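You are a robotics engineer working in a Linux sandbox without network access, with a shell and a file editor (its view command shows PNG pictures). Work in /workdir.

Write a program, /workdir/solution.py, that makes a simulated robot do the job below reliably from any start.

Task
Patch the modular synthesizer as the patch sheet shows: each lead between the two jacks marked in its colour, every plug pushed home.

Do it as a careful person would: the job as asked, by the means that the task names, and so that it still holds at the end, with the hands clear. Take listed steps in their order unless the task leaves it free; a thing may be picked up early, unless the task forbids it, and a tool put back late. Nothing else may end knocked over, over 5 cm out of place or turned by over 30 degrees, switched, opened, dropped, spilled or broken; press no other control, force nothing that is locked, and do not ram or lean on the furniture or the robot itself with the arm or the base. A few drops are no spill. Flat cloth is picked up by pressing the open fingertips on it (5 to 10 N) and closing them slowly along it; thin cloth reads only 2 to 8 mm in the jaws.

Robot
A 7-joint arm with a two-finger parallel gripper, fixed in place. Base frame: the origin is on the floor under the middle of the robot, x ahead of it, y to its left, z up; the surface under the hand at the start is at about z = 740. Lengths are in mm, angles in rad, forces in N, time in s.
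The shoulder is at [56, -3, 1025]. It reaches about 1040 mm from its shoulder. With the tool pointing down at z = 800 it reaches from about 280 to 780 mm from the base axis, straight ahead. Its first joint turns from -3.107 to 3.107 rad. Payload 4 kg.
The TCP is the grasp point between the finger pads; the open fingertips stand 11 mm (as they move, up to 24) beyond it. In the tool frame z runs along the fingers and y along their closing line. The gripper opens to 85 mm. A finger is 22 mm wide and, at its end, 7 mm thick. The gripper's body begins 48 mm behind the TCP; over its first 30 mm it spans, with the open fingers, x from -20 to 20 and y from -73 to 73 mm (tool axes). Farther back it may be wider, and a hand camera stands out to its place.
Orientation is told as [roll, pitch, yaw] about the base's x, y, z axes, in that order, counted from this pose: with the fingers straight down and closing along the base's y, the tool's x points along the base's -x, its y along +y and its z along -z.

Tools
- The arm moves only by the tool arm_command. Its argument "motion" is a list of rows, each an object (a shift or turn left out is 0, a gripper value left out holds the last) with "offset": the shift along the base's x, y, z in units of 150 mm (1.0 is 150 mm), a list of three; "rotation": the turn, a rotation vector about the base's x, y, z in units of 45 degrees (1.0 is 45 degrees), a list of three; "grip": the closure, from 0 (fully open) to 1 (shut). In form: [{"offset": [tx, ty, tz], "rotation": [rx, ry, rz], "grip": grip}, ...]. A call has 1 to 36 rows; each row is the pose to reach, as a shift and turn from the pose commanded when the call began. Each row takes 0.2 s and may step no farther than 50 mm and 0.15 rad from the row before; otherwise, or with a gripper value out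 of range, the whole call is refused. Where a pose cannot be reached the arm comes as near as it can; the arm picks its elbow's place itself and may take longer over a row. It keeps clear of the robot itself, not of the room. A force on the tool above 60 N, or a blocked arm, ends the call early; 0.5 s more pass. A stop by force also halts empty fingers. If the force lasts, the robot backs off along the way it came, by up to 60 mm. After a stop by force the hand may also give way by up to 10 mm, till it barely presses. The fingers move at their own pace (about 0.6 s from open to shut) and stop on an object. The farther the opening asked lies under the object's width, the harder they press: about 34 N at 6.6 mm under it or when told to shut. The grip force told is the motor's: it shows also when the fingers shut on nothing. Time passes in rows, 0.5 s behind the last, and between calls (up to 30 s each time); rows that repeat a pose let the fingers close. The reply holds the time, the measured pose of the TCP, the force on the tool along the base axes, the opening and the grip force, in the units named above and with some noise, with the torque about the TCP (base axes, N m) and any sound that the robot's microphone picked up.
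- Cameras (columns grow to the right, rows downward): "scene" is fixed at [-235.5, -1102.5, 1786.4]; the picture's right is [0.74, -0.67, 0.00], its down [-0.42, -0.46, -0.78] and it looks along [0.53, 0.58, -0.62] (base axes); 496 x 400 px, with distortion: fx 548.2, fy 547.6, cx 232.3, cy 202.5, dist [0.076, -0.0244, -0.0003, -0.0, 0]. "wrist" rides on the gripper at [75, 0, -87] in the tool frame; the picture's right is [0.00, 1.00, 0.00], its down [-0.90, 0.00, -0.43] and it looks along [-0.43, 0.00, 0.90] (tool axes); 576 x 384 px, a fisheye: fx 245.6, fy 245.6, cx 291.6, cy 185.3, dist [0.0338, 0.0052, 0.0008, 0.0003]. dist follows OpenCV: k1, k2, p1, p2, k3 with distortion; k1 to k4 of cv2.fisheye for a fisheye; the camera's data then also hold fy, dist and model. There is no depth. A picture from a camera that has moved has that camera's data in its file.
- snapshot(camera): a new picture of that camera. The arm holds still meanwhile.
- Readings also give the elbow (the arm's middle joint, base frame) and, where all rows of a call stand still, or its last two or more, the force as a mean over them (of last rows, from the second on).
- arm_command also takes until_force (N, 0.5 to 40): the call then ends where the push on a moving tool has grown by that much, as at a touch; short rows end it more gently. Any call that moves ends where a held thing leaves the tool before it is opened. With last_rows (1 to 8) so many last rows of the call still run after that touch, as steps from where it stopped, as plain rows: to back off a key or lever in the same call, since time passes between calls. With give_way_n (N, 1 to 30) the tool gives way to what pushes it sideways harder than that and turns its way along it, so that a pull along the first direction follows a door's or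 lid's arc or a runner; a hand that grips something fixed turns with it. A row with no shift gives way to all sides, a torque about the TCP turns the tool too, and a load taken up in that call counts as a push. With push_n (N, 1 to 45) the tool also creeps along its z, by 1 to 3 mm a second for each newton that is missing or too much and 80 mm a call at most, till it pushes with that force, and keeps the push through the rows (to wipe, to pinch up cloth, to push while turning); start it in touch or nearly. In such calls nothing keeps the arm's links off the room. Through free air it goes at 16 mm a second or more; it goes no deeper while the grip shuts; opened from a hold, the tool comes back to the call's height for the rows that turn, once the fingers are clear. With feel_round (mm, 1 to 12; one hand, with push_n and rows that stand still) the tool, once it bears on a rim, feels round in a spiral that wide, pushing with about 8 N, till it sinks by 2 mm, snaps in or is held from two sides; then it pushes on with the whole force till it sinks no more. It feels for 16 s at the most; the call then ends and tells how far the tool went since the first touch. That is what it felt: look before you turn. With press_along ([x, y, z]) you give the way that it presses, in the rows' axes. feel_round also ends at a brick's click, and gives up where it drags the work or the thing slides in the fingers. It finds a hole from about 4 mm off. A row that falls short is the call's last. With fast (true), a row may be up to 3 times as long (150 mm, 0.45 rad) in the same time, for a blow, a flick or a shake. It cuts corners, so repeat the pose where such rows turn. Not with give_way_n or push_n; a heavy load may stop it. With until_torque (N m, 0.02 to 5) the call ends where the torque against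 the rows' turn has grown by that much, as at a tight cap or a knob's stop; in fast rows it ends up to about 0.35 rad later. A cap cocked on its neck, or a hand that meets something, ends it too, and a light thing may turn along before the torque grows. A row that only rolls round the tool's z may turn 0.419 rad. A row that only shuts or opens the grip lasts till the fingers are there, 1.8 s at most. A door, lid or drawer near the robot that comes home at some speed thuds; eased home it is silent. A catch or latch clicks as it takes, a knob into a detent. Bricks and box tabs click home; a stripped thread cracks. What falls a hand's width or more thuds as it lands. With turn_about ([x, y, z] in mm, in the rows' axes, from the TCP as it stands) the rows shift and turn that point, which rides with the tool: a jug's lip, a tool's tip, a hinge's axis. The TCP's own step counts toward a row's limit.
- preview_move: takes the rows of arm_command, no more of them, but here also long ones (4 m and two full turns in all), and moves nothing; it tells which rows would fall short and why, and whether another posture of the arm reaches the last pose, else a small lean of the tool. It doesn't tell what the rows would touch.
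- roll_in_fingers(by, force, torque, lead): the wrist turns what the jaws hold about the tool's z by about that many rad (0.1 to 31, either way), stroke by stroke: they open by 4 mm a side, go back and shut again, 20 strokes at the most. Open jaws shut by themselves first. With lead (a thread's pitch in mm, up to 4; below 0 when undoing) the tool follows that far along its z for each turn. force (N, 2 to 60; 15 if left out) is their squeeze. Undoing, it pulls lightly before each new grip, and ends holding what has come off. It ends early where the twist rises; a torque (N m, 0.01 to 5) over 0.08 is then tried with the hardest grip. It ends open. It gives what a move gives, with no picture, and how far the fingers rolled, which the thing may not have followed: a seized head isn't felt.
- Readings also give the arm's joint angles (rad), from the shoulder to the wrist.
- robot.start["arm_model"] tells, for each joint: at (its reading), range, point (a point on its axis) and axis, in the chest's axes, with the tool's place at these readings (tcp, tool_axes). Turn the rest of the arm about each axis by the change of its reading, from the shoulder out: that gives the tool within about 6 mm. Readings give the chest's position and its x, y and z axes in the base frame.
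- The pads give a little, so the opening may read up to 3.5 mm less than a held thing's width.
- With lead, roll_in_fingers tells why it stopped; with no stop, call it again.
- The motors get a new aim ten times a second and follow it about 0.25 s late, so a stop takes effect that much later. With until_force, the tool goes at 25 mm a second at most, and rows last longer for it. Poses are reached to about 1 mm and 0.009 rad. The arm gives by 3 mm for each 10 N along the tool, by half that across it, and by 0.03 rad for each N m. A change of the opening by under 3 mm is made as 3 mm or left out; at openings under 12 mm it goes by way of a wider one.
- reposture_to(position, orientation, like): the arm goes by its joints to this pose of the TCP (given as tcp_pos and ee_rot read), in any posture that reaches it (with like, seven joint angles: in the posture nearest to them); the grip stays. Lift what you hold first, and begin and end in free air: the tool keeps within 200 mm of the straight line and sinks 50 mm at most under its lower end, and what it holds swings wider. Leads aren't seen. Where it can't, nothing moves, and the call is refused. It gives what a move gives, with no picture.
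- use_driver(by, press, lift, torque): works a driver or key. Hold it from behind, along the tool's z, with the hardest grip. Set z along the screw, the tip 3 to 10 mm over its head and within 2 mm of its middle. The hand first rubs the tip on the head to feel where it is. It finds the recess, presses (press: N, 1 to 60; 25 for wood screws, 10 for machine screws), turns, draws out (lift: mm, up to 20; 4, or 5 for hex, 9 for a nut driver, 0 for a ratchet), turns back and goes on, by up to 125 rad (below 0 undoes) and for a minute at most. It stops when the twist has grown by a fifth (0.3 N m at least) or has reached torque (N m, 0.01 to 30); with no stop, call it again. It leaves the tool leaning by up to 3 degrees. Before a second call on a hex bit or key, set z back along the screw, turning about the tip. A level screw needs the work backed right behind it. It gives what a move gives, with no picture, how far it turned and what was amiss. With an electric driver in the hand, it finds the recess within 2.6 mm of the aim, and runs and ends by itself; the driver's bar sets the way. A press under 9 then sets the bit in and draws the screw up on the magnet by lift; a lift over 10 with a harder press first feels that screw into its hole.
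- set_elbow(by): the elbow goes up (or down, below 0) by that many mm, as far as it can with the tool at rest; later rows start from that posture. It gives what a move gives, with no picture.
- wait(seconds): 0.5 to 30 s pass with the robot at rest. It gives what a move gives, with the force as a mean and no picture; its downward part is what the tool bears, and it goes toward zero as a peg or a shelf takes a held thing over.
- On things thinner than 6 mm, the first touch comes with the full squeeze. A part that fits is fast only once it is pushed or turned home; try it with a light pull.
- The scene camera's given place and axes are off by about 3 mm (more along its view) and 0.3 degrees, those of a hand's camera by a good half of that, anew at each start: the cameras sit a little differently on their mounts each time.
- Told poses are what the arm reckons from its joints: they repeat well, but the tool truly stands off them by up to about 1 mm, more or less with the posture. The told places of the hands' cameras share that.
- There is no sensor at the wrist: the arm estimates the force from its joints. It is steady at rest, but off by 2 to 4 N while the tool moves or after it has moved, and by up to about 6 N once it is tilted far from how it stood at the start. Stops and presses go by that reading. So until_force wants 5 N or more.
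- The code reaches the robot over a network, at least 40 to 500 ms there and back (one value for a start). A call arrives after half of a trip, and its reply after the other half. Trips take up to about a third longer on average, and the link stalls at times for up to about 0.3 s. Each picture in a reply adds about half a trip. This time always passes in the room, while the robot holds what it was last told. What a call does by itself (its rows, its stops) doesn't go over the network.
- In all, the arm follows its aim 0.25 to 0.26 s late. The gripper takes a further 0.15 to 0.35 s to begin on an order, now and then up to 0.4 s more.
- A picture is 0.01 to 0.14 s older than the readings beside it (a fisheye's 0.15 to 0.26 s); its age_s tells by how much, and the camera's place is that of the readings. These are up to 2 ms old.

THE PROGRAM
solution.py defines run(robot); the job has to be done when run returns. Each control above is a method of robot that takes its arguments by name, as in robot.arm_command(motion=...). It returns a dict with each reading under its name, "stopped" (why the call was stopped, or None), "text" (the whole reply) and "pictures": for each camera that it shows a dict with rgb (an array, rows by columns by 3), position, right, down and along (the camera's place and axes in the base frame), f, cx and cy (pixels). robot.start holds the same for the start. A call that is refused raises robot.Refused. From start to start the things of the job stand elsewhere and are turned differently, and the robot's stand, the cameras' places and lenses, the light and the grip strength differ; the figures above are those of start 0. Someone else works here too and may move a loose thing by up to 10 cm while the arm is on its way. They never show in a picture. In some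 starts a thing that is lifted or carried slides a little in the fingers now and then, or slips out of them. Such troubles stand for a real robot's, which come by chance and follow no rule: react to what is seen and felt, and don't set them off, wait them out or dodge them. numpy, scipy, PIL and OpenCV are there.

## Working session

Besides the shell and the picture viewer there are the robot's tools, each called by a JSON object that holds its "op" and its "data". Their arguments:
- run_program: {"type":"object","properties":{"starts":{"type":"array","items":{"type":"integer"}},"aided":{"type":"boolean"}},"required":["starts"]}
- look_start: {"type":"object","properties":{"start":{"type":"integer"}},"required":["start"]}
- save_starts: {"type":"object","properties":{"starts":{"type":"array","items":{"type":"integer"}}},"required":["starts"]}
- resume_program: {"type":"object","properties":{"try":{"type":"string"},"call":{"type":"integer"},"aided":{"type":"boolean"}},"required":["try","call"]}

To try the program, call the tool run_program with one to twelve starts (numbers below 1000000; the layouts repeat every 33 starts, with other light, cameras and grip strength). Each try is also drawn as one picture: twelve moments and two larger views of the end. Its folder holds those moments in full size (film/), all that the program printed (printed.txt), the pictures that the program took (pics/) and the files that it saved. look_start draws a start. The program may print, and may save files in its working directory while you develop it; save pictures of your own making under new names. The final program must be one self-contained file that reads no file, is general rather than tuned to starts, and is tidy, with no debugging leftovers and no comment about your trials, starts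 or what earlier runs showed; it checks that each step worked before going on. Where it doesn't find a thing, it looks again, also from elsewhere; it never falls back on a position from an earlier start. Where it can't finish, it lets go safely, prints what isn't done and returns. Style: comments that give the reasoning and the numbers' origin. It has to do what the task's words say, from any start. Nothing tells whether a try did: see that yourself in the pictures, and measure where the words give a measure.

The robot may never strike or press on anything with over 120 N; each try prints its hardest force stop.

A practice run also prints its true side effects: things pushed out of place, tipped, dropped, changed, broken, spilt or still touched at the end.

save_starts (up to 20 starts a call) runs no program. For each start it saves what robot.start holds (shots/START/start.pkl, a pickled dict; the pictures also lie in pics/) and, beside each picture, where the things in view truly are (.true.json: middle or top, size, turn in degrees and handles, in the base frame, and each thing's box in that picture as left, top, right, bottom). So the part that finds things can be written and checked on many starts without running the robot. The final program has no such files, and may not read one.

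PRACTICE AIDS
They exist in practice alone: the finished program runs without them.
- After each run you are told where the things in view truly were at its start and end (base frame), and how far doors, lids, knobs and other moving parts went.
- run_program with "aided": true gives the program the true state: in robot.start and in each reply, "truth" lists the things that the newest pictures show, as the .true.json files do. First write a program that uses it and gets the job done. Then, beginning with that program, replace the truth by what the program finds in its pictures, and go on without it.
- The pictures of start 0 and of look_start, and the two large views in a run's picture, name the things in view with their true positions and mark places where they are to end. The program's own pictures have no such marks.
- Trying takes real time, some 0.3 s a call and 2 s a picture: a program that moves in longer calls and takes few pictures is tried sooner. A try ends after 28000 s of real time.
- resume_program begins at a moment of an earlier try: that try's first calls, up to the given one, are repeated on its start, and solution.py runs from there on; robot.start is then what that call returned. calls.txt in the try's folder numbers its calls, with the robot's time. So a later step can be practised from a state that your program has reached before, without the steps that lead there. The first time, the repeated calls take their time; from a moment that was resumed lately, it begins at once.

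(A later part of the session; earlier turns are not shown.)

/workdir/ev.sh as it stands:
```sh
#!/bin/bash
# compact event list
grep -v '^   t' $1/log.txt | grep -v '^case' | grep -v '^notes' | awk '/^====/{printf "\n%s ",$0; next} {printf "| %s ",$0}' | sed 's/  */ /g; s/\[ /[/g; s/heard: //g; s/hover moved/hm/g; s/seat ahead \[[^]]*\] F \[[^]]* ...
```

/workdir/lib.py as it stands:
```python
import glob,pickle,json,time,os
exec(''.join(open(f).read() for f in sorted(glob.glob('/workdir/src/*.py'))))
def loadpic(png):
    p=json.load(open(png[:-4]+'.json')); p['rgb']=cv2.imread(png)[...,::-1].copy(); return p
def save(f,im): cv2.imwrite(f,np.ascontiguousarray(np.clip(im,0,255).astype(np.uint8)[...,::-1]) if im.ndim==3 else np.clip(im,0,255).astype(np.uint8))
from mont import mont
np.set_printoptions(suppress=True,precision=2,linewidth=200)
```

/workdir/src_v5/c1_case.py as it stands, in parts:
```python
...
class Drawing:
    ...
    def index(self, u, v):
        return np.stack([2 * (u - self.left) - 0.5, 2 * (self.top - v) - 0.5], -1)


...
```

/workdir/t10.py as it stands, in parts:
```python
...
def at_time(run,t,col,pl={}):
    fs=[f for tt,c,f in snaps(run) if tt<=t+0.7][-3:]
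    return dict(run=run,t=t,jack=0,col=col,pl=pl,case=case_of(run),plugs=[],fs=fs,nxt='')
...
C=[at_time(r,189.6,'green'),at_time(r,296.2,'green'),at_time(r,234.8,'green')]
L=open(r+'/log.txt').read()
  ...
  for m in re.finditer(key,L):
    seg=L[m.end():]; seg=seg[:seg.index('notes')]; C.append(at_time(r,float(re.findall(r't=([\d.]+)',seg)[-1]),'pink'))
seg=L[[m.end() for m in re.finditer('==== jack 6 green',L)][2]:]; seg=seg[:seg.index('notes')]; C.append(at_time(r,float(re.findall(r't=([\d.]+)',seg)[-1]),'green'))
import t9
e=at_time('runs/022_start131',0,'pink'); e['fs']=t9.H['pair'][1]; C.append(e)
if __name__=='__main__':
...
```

```bash
cd /workdir; python3 - <<'E'
s=open('t10.py').read()
s=s.replace("""    seg=L[m.end():]; seg=seg[:seg.index('notes')]; C.append(at_time(r,float(re.findall(r't=([\\d.]+)',seg)[-1]),'pink'))""","""    seg=L[m.end():]
    if 'notes' in seg:
      seg=seg[:seg.index('notes')]; tt=re.findall(r't=([\\d.]+)',seg)
      if tt: C.append(at_time(r,float(tt[-1]),'pink'))""")
open('t10.py','w').write(s)
E
timeout 500 python3 t10.py; cat rp.py at.py; ./ev.sh runs/025_start244 | head -120
```

```text
189.6 3.8s [ 0.9   0.7   0.95  3.86  1.1  -0.64] [217.  92. 748.] h-6 p-5 | [ 0.83  0.55  0.06  2.52  1.05 -0.01] [252. 191. 749.] h-176 p2 | [0.82 0.57 0.05 2.12 0.74 0.01] [219. 195. 748.] h-169 p-10 | [0.58 0.5  0.07 1.55 0.87 0.  ] [234. 129. 784.] h-179 p1 | [ 0.58  0.53  1.18  2.31  1.02 -0.51] [234.  81. 781.] h0 p7
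296.2 2.6s [ 0.9   0.72  0.91  3.91  1.03 -0.61] [218.  89. 748.] h-6 p-5 | [ 0.84  0.58  0.05  1.89  0.64 -0.01] [221. 195. 749.] h-167 p-12 | [ 0.84  0.73  0.75  3.44  0.89 -0.52] [214. 138. 745.] h178 p2 | [ 0.8   0.64  0.05  2.95  0.89 -0.  ] [254. 193. 748.] h-174 p4 | [ 0.58  0.53  0.94  2.1   0.94 -0.42] [234.  79. 781.] h1 p7
234.8 4.1s [ 0.9   0.7   1.02  4.18  1.08 -0.63] [217.  91. 748.] h-6 p-5 | [ 0.81  0.62  0.93  3.34  0.98 -0.52] [215. 170. 743.] h-171 p0 | [ 0.76  0.65  0.06  3.21  0.84 -0.01] [247. 197. 750.] h173 p0 | [ 0.66  0.5   1.24  3.27  1.35 -0.39] [249. 183. 749.] h-178 p3 | [ 0.61  0.52  1.06  2.36  1.03 -0.47] [233.  60. 778.] h1 p8
1516.3 4.3s [ 0.91  0.75  1.09  4.83  1.05 -0.74] [-275.  125.  755.] h21 p0 | [0.73 0.81 0.76 4.53 1.19 0.01] [-259.  206.  753.] h-178 p5 | [ 0.59  0.91  0.75  3.19  0.62 -0.51] [-312.   67.  783.] h-164 p-8 | [ 0.51  0.76  0.68  2.83  0.78 -0.42] [-303.   99.  789.] h14 p9 | [0.47 0.66 0.09 3.33 1.27 0.  ] [-283.  184.  789.] h-173 p9
2995.2 2.8s [ 0.91  0.85  1.    5.23  1.1  -0.78] [-161.  140.  754.] h-105 p-10 | [ 0.9   0.86  0.96  5.01  0.95 -0.74] [-178.  136.  752.] h77 p4 | [ 0.9   0.79  0.99  4.43  1.06 -0.67] [-254.  139.  752.] h-126 p1 | [ 0.81  0.91  0.91 12.09  2.32 -0.01] [-306.   79.  758.] h83 p5 | [ 0.81  0.84  0.93  4.28  0.72 -0.69] [-163.  175.  756.] h79 p12
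3538.7 2.6s [ 0.87  0.92  0.05  9.31  0.98 -0.03] [278.  93. 754.] h-24 p11 | [0.84 0.82 0.92 9.79 2.05 0.03] [255. 122. 758.] h-89 p-10 | [ 0.83  0.73  0.85  3.73  1.   -0.61] [144. 173. 748.] h-20 p-2 | [ 0.73  0.6   1.14  3.17  1.19 -0.63] [193. 217. 757.] h119 p3 | [ 0.72  0.72  1.16  3.01  0.89 -0.77] [176. 227. 748.] h118 p20
0 3.0s [ 0.89  0.74  0.52  3.87  1.02 -0.56] [-314.  251.  749.] h165 p8 | [ 0.84  0.72  0.06  3.8   1.09 -0.02] [-345.  253.  752.] h177 p-4 | *[ 0.69  0.83  0.07 13.28  3.03  0.03] [-332.   58.  754.] h-4 p-1 | [ 0.62  0.88  0.81  3.32  0.76 -0.6 ] [-325.  115.  778.] h180 p-7 | [0.58 0.74 0.1  3.41 0.99 0.  ] [-329.  189.  789.] h173 p-4
# replay the planners on recorded "found" events
from at import *
import sys
class FA(Arm):
    def __init__(s): s.shoulder=np.array([56,-3,1025.])
def events(run):
    L=open(run+'/log.txt').read().splitlines(); SN=snaps(run); pl={}; out=[]; t=0; case=None; jack=None
    for i,l in enumerate(L):
        m=re.match(r'\s+t=([\d.]+)',l)
        if m: t=float(m[1])
        if l.startswith('case') and float(l.split()[1])>0.62:
            x=re.findall(r'-?[\d.]+',l); case=Upright(float(x[1]),float(x[2]),rad(float(x[3])))
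        if l.startswith('==== jack'):
            if jack is not None: pl={**pl,jack:col}
            jack,col=int(l.split()[2]),l.split()[3]
        if l.startswith('found'):
            P=[]
            for a,h,p in re.findall(r'\[(.*?)\] h(-?\d+) p(-?\d+)',l):
                P.append(Spot(case.point(*[float(v) for v in a.split()]),case.heading+rad(int(h)),rad(int(p))))
            fs=[f for tt,c,f in SN if tt<=t+0.7][-3:]
            nxt=next(k for k in L[i+1:] if not k.startswith(('   t','notes')))
            out.append(dict(run=run,t=t,jack=jack,col=col,pl=pl,case=case,plugs=P,fs=fs,nxt=nxt))
    return out
def job(e):
    b=bench(e['run'],e['pl']); b.case=e['case']; V=views(e['run'],e['fs'])
    c=np.mean([v.pos for v in V],0); c=c+ (np.mean([d for u,d in STEREO]))*b.case.inward
    S=Sight(V,b,np.append(c[:2],0)-50*b.case.inward,190)
    J=Job.__new__(Job); J.arm=FA(); J.bench=b; J.in_vain=[]; J.lifts=0
    return J,S
def replan(e):
    J,S=job(e); c=e['col']; L=lambda p: e['case'].local(p).round().astype(int).tolist()
    s='%s t%.0f j%d %s [was %s]'%(e['run'][5:],e['t'],e['jack'],c,re.sub(r'\s+',' ',e['nxt'])[:26])
    for p in e['plugs']:
        g=J.plan_grip(p,S,c); s+=' || %s h%.0f '%(L(p.middle),np.degrees(wrap(p.heading-e['case'].heading)))
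        if g: return s+'GRIP'
        d=J.plan_drag(p,S,c)
        if d: return s+'DRAG %s>%s plug %s'%(L(d[0].spot.middle),L(d[1].tips)[:2],L(d[2])[:2])
    l=J.plan_lift([(5*i,q) for p in e['plugs'] for i,q in enumerate(S.cable(c,p,200))],S,c)
    return s+'LIFT %s'%(l and [L(l[0].spot.middle)]+[L(q.tips) for q in l[1][1:]])
def hard(runs):
    for run in runs:
        for e in events(run):
            if e['nxt'].startswith(('fish','TROUBLE')) or e['jack']==-7 and e['run'][-3:] in('202','208','213','225') or e['jack']==-4 and e['nxt'].startswith('drag'): yield e
if __name__=='__main__':
    from multiprocessing import Pool
    E=list(hard(sorted(glob.glob('runs/02[34]_*'))))
    cv2.setNumThreads(1)
    def f(i): return replan(E[i])
    with Pool(2) as p:
        for s in p.imap(f,range(len(E))): print(s,flush=True)
from lib import *
import re
from pl import case_of
def snaps(run):
    ts=[(float(l.split()[1]),int(l.split()[0])) for l in open(run+'/calls.txt') if 'snapshot' in l]
    fs=sorted(glob.glob(run+'/pics/*.png'),key=lambda f:int(os.path.basename(f).split('_')[0]))
    fs=[f for f in fs if not os.path.basename(f).startswith('000')]
    assert len(fs)==len(ts),(len(fs),len(ts))
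    return [(t,c,f) for (t,c),f in zip(ts,fs)]
def before(run,t,n=1): return [f for tt,c,f in snaps(run) if tt<=t+0.05][-n:]
def bench(run,pl={}):
    b=Bench(); b.case=case_of(run); b.plugged=dict(pl)
    m=re.search(r'sheet [\d.]+ \[(.*?)\]',open(run+'/log.txt').read())[1].split()
    b.sheet=Upright(*b.case.point(float(m[0]),float(m[1]),0)[:2],b.case.heading,SHEET_LEAN)
    return b
def views(run,fs,w=85):
    m=re.search(r'too high \[(.*?)\]',open(run+'/log.txt').read(),re.S)
    a=np.median([float(x) for x in m[1].split()]) if m else 0
    mount=[0,0,a]
    m=re.search(r'mount \[(.*?)\]',open(run+'/log.txt').read())
    if m: mount=[float(x) for x in m[1].split()]
    return [View(loadpic(f),w,mount) for f in fs]
| sheet 0.89 [410 -177 740] | mount [1 0 -0.7] of 14 | [6, 4, 2, -2, 5, 0, 3, 1, -7, -4, -6, -3, -5, -1] 
== 6 green | f [225 -74 754] h4 [254 -77 754] h5 | drag to [236 90 754] | pinched 3.2 at [230 1 751] touch 748.9 | f [225 11 754] h4 [258 -23 754] h11 | hm 0.9 m0.98 | picked w=10.2 touch 747.5 r -2.4 m [3.8 0.8 21.5] | slip 0.3 w=10.2 | felt 6 depth 4.4 off [1.7 -4.4 -7.9] | slip -0.7 w=10.9 | felt 6 depth 3.5 off [1.6 -3.5 -10.2] | TROUBLE the green plug did not find its jack | gap 6 None 0.39 | gap 6 None 0.39 | gap 6 None 0.40 | TROUBLE the arm fell short of its aim | TROUBLE the arm fell short of its aim | TROUBLE the arm fell short of its aim | TROUBLE the arm fell short of its aim | TROUBLE the arm fell short of its aim 
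== 4 green | TROUBLE no loose green plug was found | TROUBLE the robot refused a move: it f way there; nothing moved | TROUBLE no loose green plug was found | TROUBLE no loose green plug was found | TROUBLE the arm fell short of its aim | TROUBLE the arm fell short of its aim 
== 2 blue | TROUBLE the arm fell short of its aim | TROUBLE the arm fell short of its aim | TROUBLE the arm fell short of its aim | TROUBLE the arm fell short of its aim | f [284 -79 754] h4 [314 -82 754] h4 | drag to [291 11 754] | pinched 3.5 at [287 -34 752] touch 746.7 | f [284 -35 754] h3 [315 -60 754] h7 | hm 0.2 m0.99 | picked w=10.2 touch 747.5 r -2.4 m [4.4 -0.6 21.5] | slip 0.2 w=10.2 | felt 2 depth 8.0 off [0.6 -8 -3.1] | S 12.8 snap | S 13.6 
== -2 blue | f [282 2 754] h-51 | hm 2.0 m0.99 | picked w=10.2 touch 747.6 r -2.3 m [3 -0.9 21.8] | slip 0.0 w=10.9 | felt -2 depth 7.3 off [0.1 -7.3 -2.4] | S 8.6 | S 13.1 snap | S 13.2 
== 5 purple | f [340 -84 754] h5 [370 -87 754] h4 | hm 0.7 m0.99 | picked w=10.9 touch 747.0 r 0.0 m [3 0.1 18.8] | slip 0.8 w=10.2 | felt 5 depth 9.0 off [0.7 -9 0.3] | S 13.8 snap | S 14.7 
== 0 purple | f [259 57 754] h-47 | drag to [112 183 754] | pinched 3.2 at [183 127 750] touch 739.6 | f [195 122 746] h-55 | drag to [117 166 754] | pinched 3.5 at [157 145 743] touch 739.3 | f [182 146 746] h-81 | hm 2.6 m0.99 | picked w=10.2 touch 740.7 r -1.2 m [3.8 0.3 21.6] | slip 0.0 w=10.9 | felt 0 depth 9.3 off [0.2 -9.3 -2.4] | S 13.9 snap | S 13.9 
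== 1 orange | f [398 -88 754] h4 [428 -90 754] h4 | hm 0.6 m0.98 | picked w=10.2 touch 747.1 r 0.0 m [4.6 -0.2 19.1] | slip 0.5 w=10.2 | felt 1 depth 8.8 off [0.6 -8.8 0 ] | S 13.4 snap | S 14.6 
== -7 red | f [-216 -37 754] h5 [-246 -33 754] h6 | drag to [-214 82 754] | pinched 3.2 at [-209 22 750] touch 749.3 | f [-216 23 754] h2 [-242 9 754] h0 | hm 0.9 m0.99 | picked w=10.9 touch 747.8 r -2.1 m [3.2 -0.3 21.3] | slip 0.5 w=10.9 | felt -7 depth 9.2 off [0.8 -9.2 -2.8] | S 13.5 snap | S 14.4 
== -4 red | f [-237 20 754] h24 | drag to [-179 141 754] | pinched 2.9 at [-212 74 750] touch 749.4 | f [-236 79 754] h53 | hm 1.1 m0.98 | picked w=10.2 touch 747.7 r -2.2 m [3 0.3 21.3] | slip -0.4 w=10.2 | felt -4 depth 10.0 off [1.1 -10 -2.5] | S 14.9 snap | S 15.0 
== -6 pink | f [-331 -26 754] h6 [-361 -22 754] h6 | hm 0.6 m0.99 | picked w=10.2 touch 747.3 r 0.0 m [3.6 0 19.1] | slip 0.8 w=10.2 | room 0.2 lean [10 25] | TROUBLE no room for the fingers at the jack | gap -6 None 0.31 | gap -6 None 0.31 | gap -6 None 0.31 | f [-333 -25 754] h12 | drag to [-315 63 754] | pinched 3.2 at [-323 19 752] touch 746.4 | f [-324 17 754] h16 [-349 -2 754] h1 | hm 1.0 m0.99 | picked w=10.2 touch 747.4 r 0.0 m [4.2 0.4 19.3] | slip 2.0 w=10.2 | room 0.2 lean [10 25] | TROUBLE no room for the fingers at the jack | gap -6 None 0.31 | gap -6 None 0.31 | gap -6 None 0.31 | TROUBLE no loose pink plug was found | gap -6 None 0.30 | gap -6 None 0.30 | gap -6 3.0 0.32 | TROUBLE the arm fell short of its aim | TROUBLE the arm fell short of its aim | TROUBLE the arm fell short of its aim 
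== -3 pink | TROUBLE the arm fell short of its aim | TROUBLE the arm fell short of its aim | TROUBLE no loose pink plug was found | TROUBLE the arm fell short of its aim | TROUBLE the arm fell short of its aim | TROUBLE the arm fell short of its aim 
== -1 yellow | TROUBLE the arm fell short of its aim | TROUBLE the arm fell short of its aim | f [-273 -30 754] h6 [-303 -27 754] h5 | drag to [-264 60 754] | pinched 3.5 at [-269 15 752] touch 746.4 | f [-269 11 754] h12 [-301 -11 754] h5 | hm 0.2 m0.98 | picked w=10.2 touch 747.2 r 0.0 m [4.8 -0.1 19.3] | slip 1.0 w=10.2 | felt -1 depth 9.9 off [1 -9.9 0.1] | S 15.4 snap | S 15.5 
==== check | gap -7 0.75 0.05 | gap -6 None 0.30 | gap -5 None 0.49 | gap -4 1.0 0.05 | gap -3 None 0.24 | gap -2 0.0 0.04 | gap -1 0.0 0.02 | gap 0 -0.25 0.02 | gap 1 -1.25 0.04 | gap 2 0.5 0.04 | gap 3 None 0.46 | gap 4 None 0.42 | gap 5 0.25 0.02 | gap 6 None 0.40 
== 6 green | gap 6 None 0.39 | gap 6 None 0.40 | gap 6 None 0.39 | TROUBLE no loose green plug was found | gap 6 None 0.40 | gap 6 None 0.40 | gap 6 None 0.40 | TROUBLE the arm fell short of its aim | TROUBLE the arm fell short of its aim | TROUBLE the arm fell short of its aim | TROUBLE the arm fell short of its aim | gap 6 None 0.40 | gap 6 None 0.40 | gap 6 None 0.40 | f [222 132 746] h3 | drag to [211 141 754] | pinched 3.2 at [195 199 740] touch 739.4 | f [190 -11 746] h-15 [234 -19 755] h-16 p7 | drag to [357 184 754] | pinched 3.2 at [194 157 755] touch 740.0 | f [204 96 747] h61 p7 [239 63 754] h39 | hm 2.4 m0.98 | picked w=10.9 touch 747.3 r 0.0 m [4.4 -0.7 19.3] | slip 0.2 w=10.2 | room 0.3 lean [10 25] | TROUBLE no room for the fingers at the jack 
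== 4 green | gap 4 None 0.41 | gap 4 None 0.41 | gap 4 None 0.41 | f [182 79 746] h34 [239 62 755] h36 p7 | drag to [253 231 754] | pinched 2.9 at [261 186 747] touch 739.3 | f [199 107 746] h25 [254 85 754] h16 | hm 1.4 m0.99 | picked w=10.2 touch 740.2 r -1.7 m [3.1 0.2 21.4] | slip 0.0 w=10.2 | room 0.0 lean [10 0] | TROUBLE no room for the fingers at the jack | gap 4 None 0.41 | gap 4 None 0.41 | gap 4 None 0.40 | f [216 91 746] h-1 [260 95 755] h-47 p-6 | drag to [87 213 754] | pinched 3.2 at [132 206 769] touch 740.0 | f [203 94 746] h-31 [223 127 754] h-54 | hm 1.6 m0.99 | picked w=10.9 touch 740.7 r -1.2 m [3 -0.7 21.3] | slip 0.0 w=10.9 | room 0.0 lean [10 0] | TROUBLE no room for the fingers at the jack | gap 4 None 0.41 | gap 4 None 0.41 | gap 4 None 0.41 | f [205 91 746] h-15 [247 124 754] h-63 | fish [155 185 779] [155 185 949] [278 98 949] [290 90 888] [234 170 774] | pinched 2.9 at [155 185 757] touch 743.1 | f [275 93 755] h-17 p8 | hm 1.2 m0.99 | picked w=10.2 touch 746.4 r -1.9 m [2.8 -0.2 17.8] | slip 0.0 w=10.2 | room 0.0 lean [10 0] | TROUBLE no room for the fingers at the jack | gap 4 None 0.41 | gap 4 None 0.41 | gap 4 None 0.41 | f [192 208 784] h120 | TROUBLE the green plug is not where it was seen | gap 4 None 0.41 | gap 4 None 0.41 | gap 4 None 0.41 | TROUBLE no loose green plug was found | gap 4 None 0.41 | gap 4 None 0.40 | gap 4 None 0.40 | TROUBLE no loose green plug was found 
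== -6 pink | gap -6 None 0.30 | gap -6 None 0.30 | gap -6 None 0.31 | f [-308 10 754] h59 [-332 18 754] h36 | drag to [-277 88 754] | pinched 3.5 at [-306 54 753] touch 746.0 | f [-303 19 754] h52 [-306 54 754] h36 | hm 1.4 m0.99 | picked w=10.2 touch 746.7 r 0.0 m [3.9 -0.8 18.6] | slip 0.2 w=10.2 | room 0.0 lean [10 0] | TROUBLE no room for the fingers at the jack | gap -6 None 0.30 | gap -6 None 0.30 | gap -6 None 0.31 | f [-304 18 754] h64 [-325 42 754] h59 | hm 1.7 m0.99 | picked w=10.2 touch 746.8 r 0.0 m [4.1 0.1 18.7] | slip 0.8 w=10.2 | room 0.0 lean [10 25] | TROUBLE no room for the fingers at the jack | gap -6 None 0.30 | gap -6 None 0.31 | gap -6 None 0.31 | f [-306 15 754] h81 [-325 38 754] h72 | drag to [-241 71 754] | pinched 3.5 at [-282 53 754] touch 745.8 | f [-285 55 754] h65 [-300 22 754] h81 | hm 1.6 m0.99 | picked w=10.2 touch 747.0 r 0.0 m [4.1 -0.4 18.9] | slip 0.5 w=10.2 | room 0.2 lean [10 25] | TROUBLE no room for the fingers at the jack | gap -6 None 0.30 | gap -6 None 0.31 | gap -6 None 0.30 | f [-284 29 754] h72 [-284 57 754] h59 | hm 2.2 m0.98 | picked w=10.2 touch 746.7 r 0.0 m [3.8 -0.3 18.7] | slip 0.2 w=10.2 | room 0.1 lean [10 25] | TROUBLE no room for the fingers at the jack | gap -6 None 0.28 | gap -6 None 0.30 | gap -6 None 0.30 | f [-285 27 756] h85 p10 [-299 55 754] h85 | fish [-201 32 774] [-201 90 960] [-290 90 960] [-290 90 863] [-244 156 772] | pinched 3.2 at [-201 32 752] touch 746.7 | f [-282 84 757] h61 p13 [-323 75 754] h24 | hm 1.3 m0.99 | picked w=10.9 touch 745.6 r 0.0 m [2.3 -0.1 15.6] | slip 0.2 w=10.2 | room 0.0 lean [10 0] | TROUBLE no room for the fingers at the jack | gap -6 None 0.30 | gap -6 None 0.30 | gap -6 None 0.31 | f [-278 86 757] h76 p13 [-314 88 754] h39 | hm 1.4 m0.99 | picked w=10.2 touch 745.6 r 0.0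 m [2.5 -0.1 16 ] | slip 0.5 w=10.2 | room 0.0 lean [10 0] | TROUBLE no room for the fingers at the jack 
== -3 pink | gap -3 None 0.24 | gap -3 None 0.25 | gap -3 None 0.24 | TROUBLE no loose pink plug was found | gap -3 None 0.25 | gap -3 None 0.24 | gap -3 None 0.21 | TROUBLE no loose pink plug was found | gap -3 None 0.25 | gap -3 None 0.23 | gap -3 None 0.23 | TROUBLE no loose pink plug was found | gap -3 None 0.24 | gap -3 None 0.24 | gap -3 None 0.24 | TROUBLE no loose pink plug was found | gap -3 None 0.25 | gap -3 None 0.24 | gap -3 None 0.23 | TROUBLE no loose pink plug was found | gap -3 None 0.24 | gap -3 None 0.23 | gap -3 None 0.23 | TROUBLE no loose pink plug was found 
==== check | gap -7 0.5 0.05 | gap -6 None 0.30 | gap -5 None 0.52 | gap -4 0.5 0.05 | gap -3 None 0.24 | gap -2 0.25 0.03 | gap -1 0.0 0.02 | gap 0 -0.5 0.01 | gap 1 0.25 0.04 | gap 2 0.75 0.04 | gap 3 None 0.45 | gap 4 None 0.41 | gap 5 0.25 0.02 | gap 6 None 0.41 
== 6 green | gap 6 None 0.41 | gap 6 None 0.40 | gap 6 None 0.40 | TROUBLE no loose green plug was found | gap 6 None 0.40 | gap 6 None 0.40 | gap 6 None 0.41 | f [192 209 780] h122 p13 | fish [224 187 801] [224 187 914] [290 90 914] [290 90 818] [262 130 767] | pinched 0.0 at [224 187 779] touch 740.0 | TROUBLE the fingers closed to 0.0 mm, not on one cable | gap 6 None 0.41 | gap 6 None 0.40 | gap 6 None 0.40 | TROUBLE no loose green plug was found | gap 6 None 0.41 | gap 6 None 0.40 | gap 6 None 0.41 | TROUBLE no loose green plug was found | gap 6 None 0.41 | gap 6 None 0.40 | gap 6 None 0.41 | TROUBLE no loose green plug was found | gap 6 None 0.41 | gap 6 None 0.41 | gap 6 None 0.41 | TROUBLE no loose green plug was found 
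== 4 green 
== -6 pink 
== -3 pink 
==== check | gap -7 0.5 0.05 | gap -6 None 0.31 | gap -5 None 0.51 | gap -4 0.5 0.06 | gap -3 None 0.23 | gap -2 0.0 0.03 | gap -1 0.25 0.03 | gap 0 0.25 0.01 | gap 1 0.5 0.04 | gap 2 0.75 0.03 | gap 3 None 0.46 | gap 4 None 0.41 | gap 5 0.75 0.02 | gap 6 None 0.40 
== 6 green 
== 4 green 
== 3 orange 
== -6 pink 
== -3 pink 
== -5 yellow 
==== check | gap -7 0.5 0.05 | gap -6 None 0.31 | gap -5 None 0.51 | gap -4 0.75 0.05 | gap -3 None 0.24 | gap -2 0.0 0.03 | gap -1 0.0 0.02 | gap 0 0.25 0.01 | gap 1 1.25 0.04 | gap 2 0.75 0.04 | gap 3 None 0.44 | gap 4 None 0.41 | gap 5 0.25 0.02 | gap 6 None 0.41 
```

View /workdir/v/z.png

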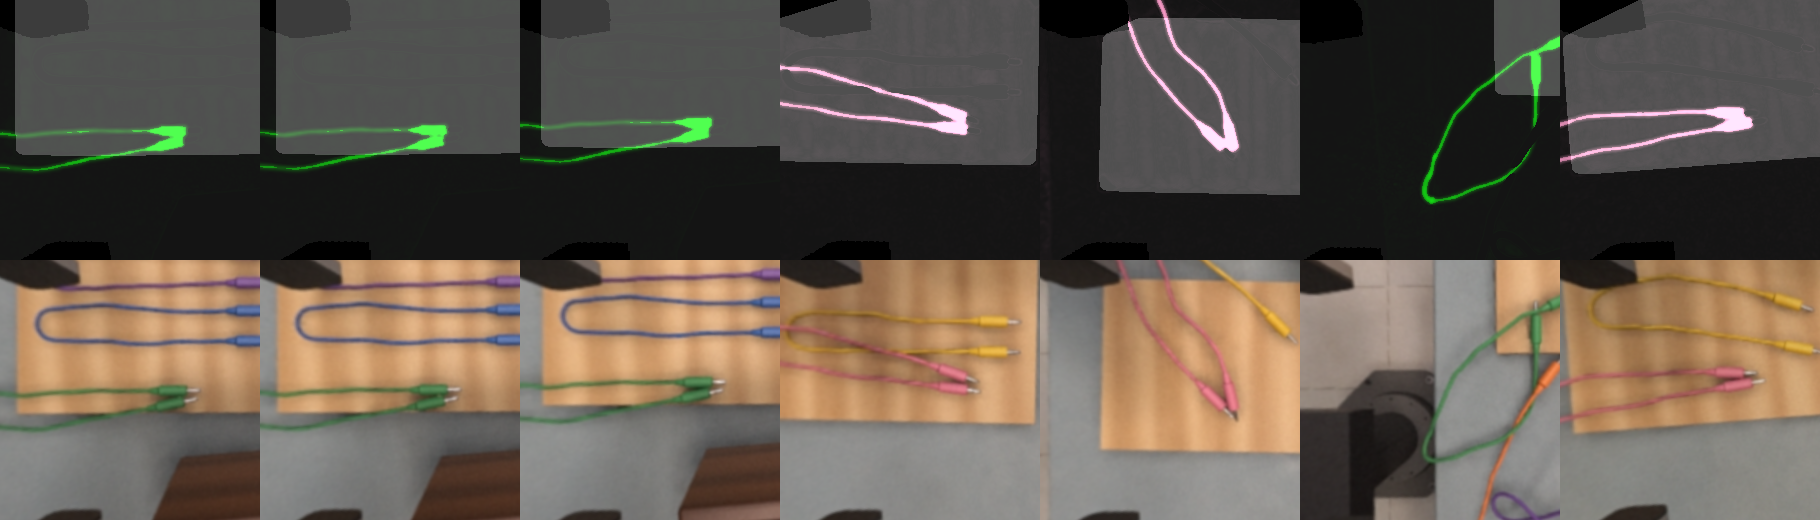

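```bash
cd /workdir; grep -vE '^\s+t=' runs/025_start244/log.txt | sed -n 1,75p | cut -c1-260; cat mv.py
```

```text
case 0.88 [491.2  25.2] -4.44
sheet 0.89 [ 410. -177.  740.]
case 0.93 [494.9  28. ] -4.90
mount [ 1.   0.  -0.7] of 14
case 0.91 [496.4  26.7] -4.96
[6, 4, 2, -2, 5, 0, 3, 1, -7, -4, -6, -3, -5, -1]
==== jack 6 green
notes [0.99 0.58 0.08 9.3  3.36 0.01] [254. -77. 755.] -3 [0.99 0.58 0.08 9.29 3.35 0.01] [254. -77. 755.] -3 [0.98 0.55 0.08 8.91 3.31 0.02] [225. -74. 755.] -2
found green [225. -74. 754.] h4 p0 [254. -77. 754.] h5 p0
drag to [236.  90. 754.]
pinched 3.2 at [230.   1. 751.] touch 748.9
notes [0.99 0.62 0.07 8.93 3.12 0.01] [258. -23. 754.] -3 [0.99 0.62 0.07 8.94 3.12 0.01] [258. -23. 754.] -3 [0.98 0.61 0.07 9.36 3.22 0.02] [225.  11. 754.] -2
found green [225.  11. 754.] h4 p0 [258. -23. 754.] h11 p0
hover moved 0.9 m0.98
picked w=10.2 touch 747.5 r -2.4 m [ 3.8  0.8 21.5] tilt 10
case 0.91 [496.7  27.2] -5.00
slip 0.3 w=10.2
room 3.0 lean [10.  0.]
felt 6 depth 4.4 off [ 1.7 -4.4 -7.9] 
case 0.91 [496.9  27.1] -4.90
slip -0.7 w=10.9
room 3.0 lean [10.  0.]
felt 6 depth 3.5 off [  1.6  -3.5 -10.2] 
TROUBLE the green plug did not find its jack
case 0.91 [497.7  26.1] -4.96
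gap 6 None 0.39
case 0.91 [497.   27.5] -4.87
gap 6 None 0.39
case 0.91 [496.5  27.7] -4.94
gap 6 None 0.40
notes [ 0.83  0.57  0.05  1.93  0.66 -0.02] [220. 195. 749.] -11 [ 0.83  0.58  0.04  1.89  0.67 -0.01] [219. 196. 749.] -12
notes [ 0.83  0.71  0.05  3.8   0.99 -0.25] [219.  79. 750.] -5
notes 
notes 
notes 
notes [0.85 0.62 0.06 2.65 0.78 0.  ] [219. 196. 744.] -3 [ 0.81  0.63  0.05  3.34  0.94 -0.02] [248. 197. 749.] 5
notes 
notes 
TROUBLE the arm fell short of its aim
TROUBLE the arm fell short of its aim
TROUBLE the arm fell short of its aim
TROUBLE the arm fell short of its aim
TROUBLE the arm fell short of its aim
==== jack 4 green
notes [ 0.85  0.58  0.03  1.88  0.64 -0.01] [220. 196. 749.] -13
notes 
notes 
notes [ 0.91  0.54  0.6   2.78  0.85 -0.29] [250. 172. 750.] -3
notes 
notes 
notes 
notes [0.92 0.41 0.07 1.92 0.91 0.  ] [247.  94. 751.] 1 [0.9  0.54 0.02 3.53 1.31 0.  ] [216.  98. 747.] 6 [ 0.82  0.76  0.53  2.14  0.51 -0.35] [244.  54. 752.] 2
notes 
notes 
TROUBLE no loose green plug was found
TROUBLE the robot refused a move: it found no way there; nothing moved
notes [ 0.86  0.57  0.05  1.95  0.66 -0.02] [220. 194. 748.] -11 [ 0.86  0.57  0.05  2.14  0.72 -0.03] [221. 194. 747.] -9
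notes 
notes 
notes 
notes [ 0.8   0.64  0.05  3.34  0.93 -0.01] [250. 199. 748.] 4 [ 0.8   0.64  0.06  3.2   0.89 -0.02] [249. 198. 748.] 6
notes 
notes 
notes [0.92 0.4  0.09 1.89 0.91 0.  ] [248.  94. 750.] -1 [0.9  0.54 0.04 2.51 1.   0.  ] [217.  96. 750.] 3 [0.89 0.53 0.04 2.37 0.95 0.  ] [217.  95. 751.] 1
notes 
TROUBLE no loose green plug was found
notes [ 0.86  0.58  0.05  2.1   0.7  -0.02] [220. 195. 748.] -8 [ 0.84  0.57  0.07  2.94  0.99 -0.08] [221. 195. 745.] -2
notes 
notes 
notes 
notes 
notes 
notes 
notes [0.93 0.39 0.05 1.97 0.96 0.  ] [246.  95. 751.] 0 [0.9  0.6  0.02 3.42 1.25 0.  ] [216. 100. 748.] 8
notes 
from lib import *
BGR={'red':(0,0,255),'pink':(200,150,255),'yellow':(0,220,220),'orange':(0,128,255),'green':(0,200,0),'blue':(255,80,0),'purple':(200,0,160)}
def paint(g,only=None):
    im=np.zeros(g.rgb.shape,np.float32)+60*g.board[...,None]+20*g.seen[...,None]
    for c in BGR:
        if only in (None,c): im+=(g.share[c]*np.where(g.share[c]>.6,1,.5))[...,None]*np.array(BGR[c])
    return im.clip(0,255).astype(np.uint8)
SETS={ # name: run, first index, case, target, colours, plugged
 'near':('017_start64',0,(464.5,-213.0,-1.78),(72,60),['green'],{6:'green'}),
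 'board64':('017_start64',7,(464.5,-213.0,-1.78),(330,-60),['blue','purple','orange'],{6:'green'}),
 'pitch':('018_start45',0,(293.4,-393.2,-41.62),(182,149),['purple'],{6:'green',4:'green',2:'blue',-2:'blue',5:'purple'}),
 'board45':('018_start45',7,(293.4,-393.2,-41.62),(410,-50),['orange'],{}),
 'thicket':('019_start102',0,(392.9,363.4,47.19),(-15,90),['orange'],{6:'green',4:'green',2:'blue',-2:'blue',5:'purple',0:'purple',3:'orange'}),
 'bright':('020_start35',0,(513.1,-421.4,-45.65),(400,-50),['orange'],{}),
 'left35':('020_start35',7,(513.1,-421.4,-45.65),(-290,-50),['red','yellow','pink'],{}),
 'arch35':('020_start35',14,(513.1,-421.4,-45.65),(40,110),['green','blue','purple'],{6:'green',4:'green',2:'blue',-2:'blue',5:'purple',0:'purple'}),
}
def load(name):
    run,i,(x,y,h),t,cols,pl=SETS[name]
    fs=sorted(glob.glob(f'runs/{run}/pics/*_wrist.png'))
    n={'017':14,'018':14,'019':6,'020':21}[run[:3]]
    fs=fs[-n:][i:i+7]
    if n==6: fs=fs[:3]+[fs[0]]+fs[3:]
    b=Bench(); b.case=Upright(x,y,rad(h)); b.plugged=pl
    return [View(loadpic(f)) for f in fs],b,b.case.point(*t,0),cols
```

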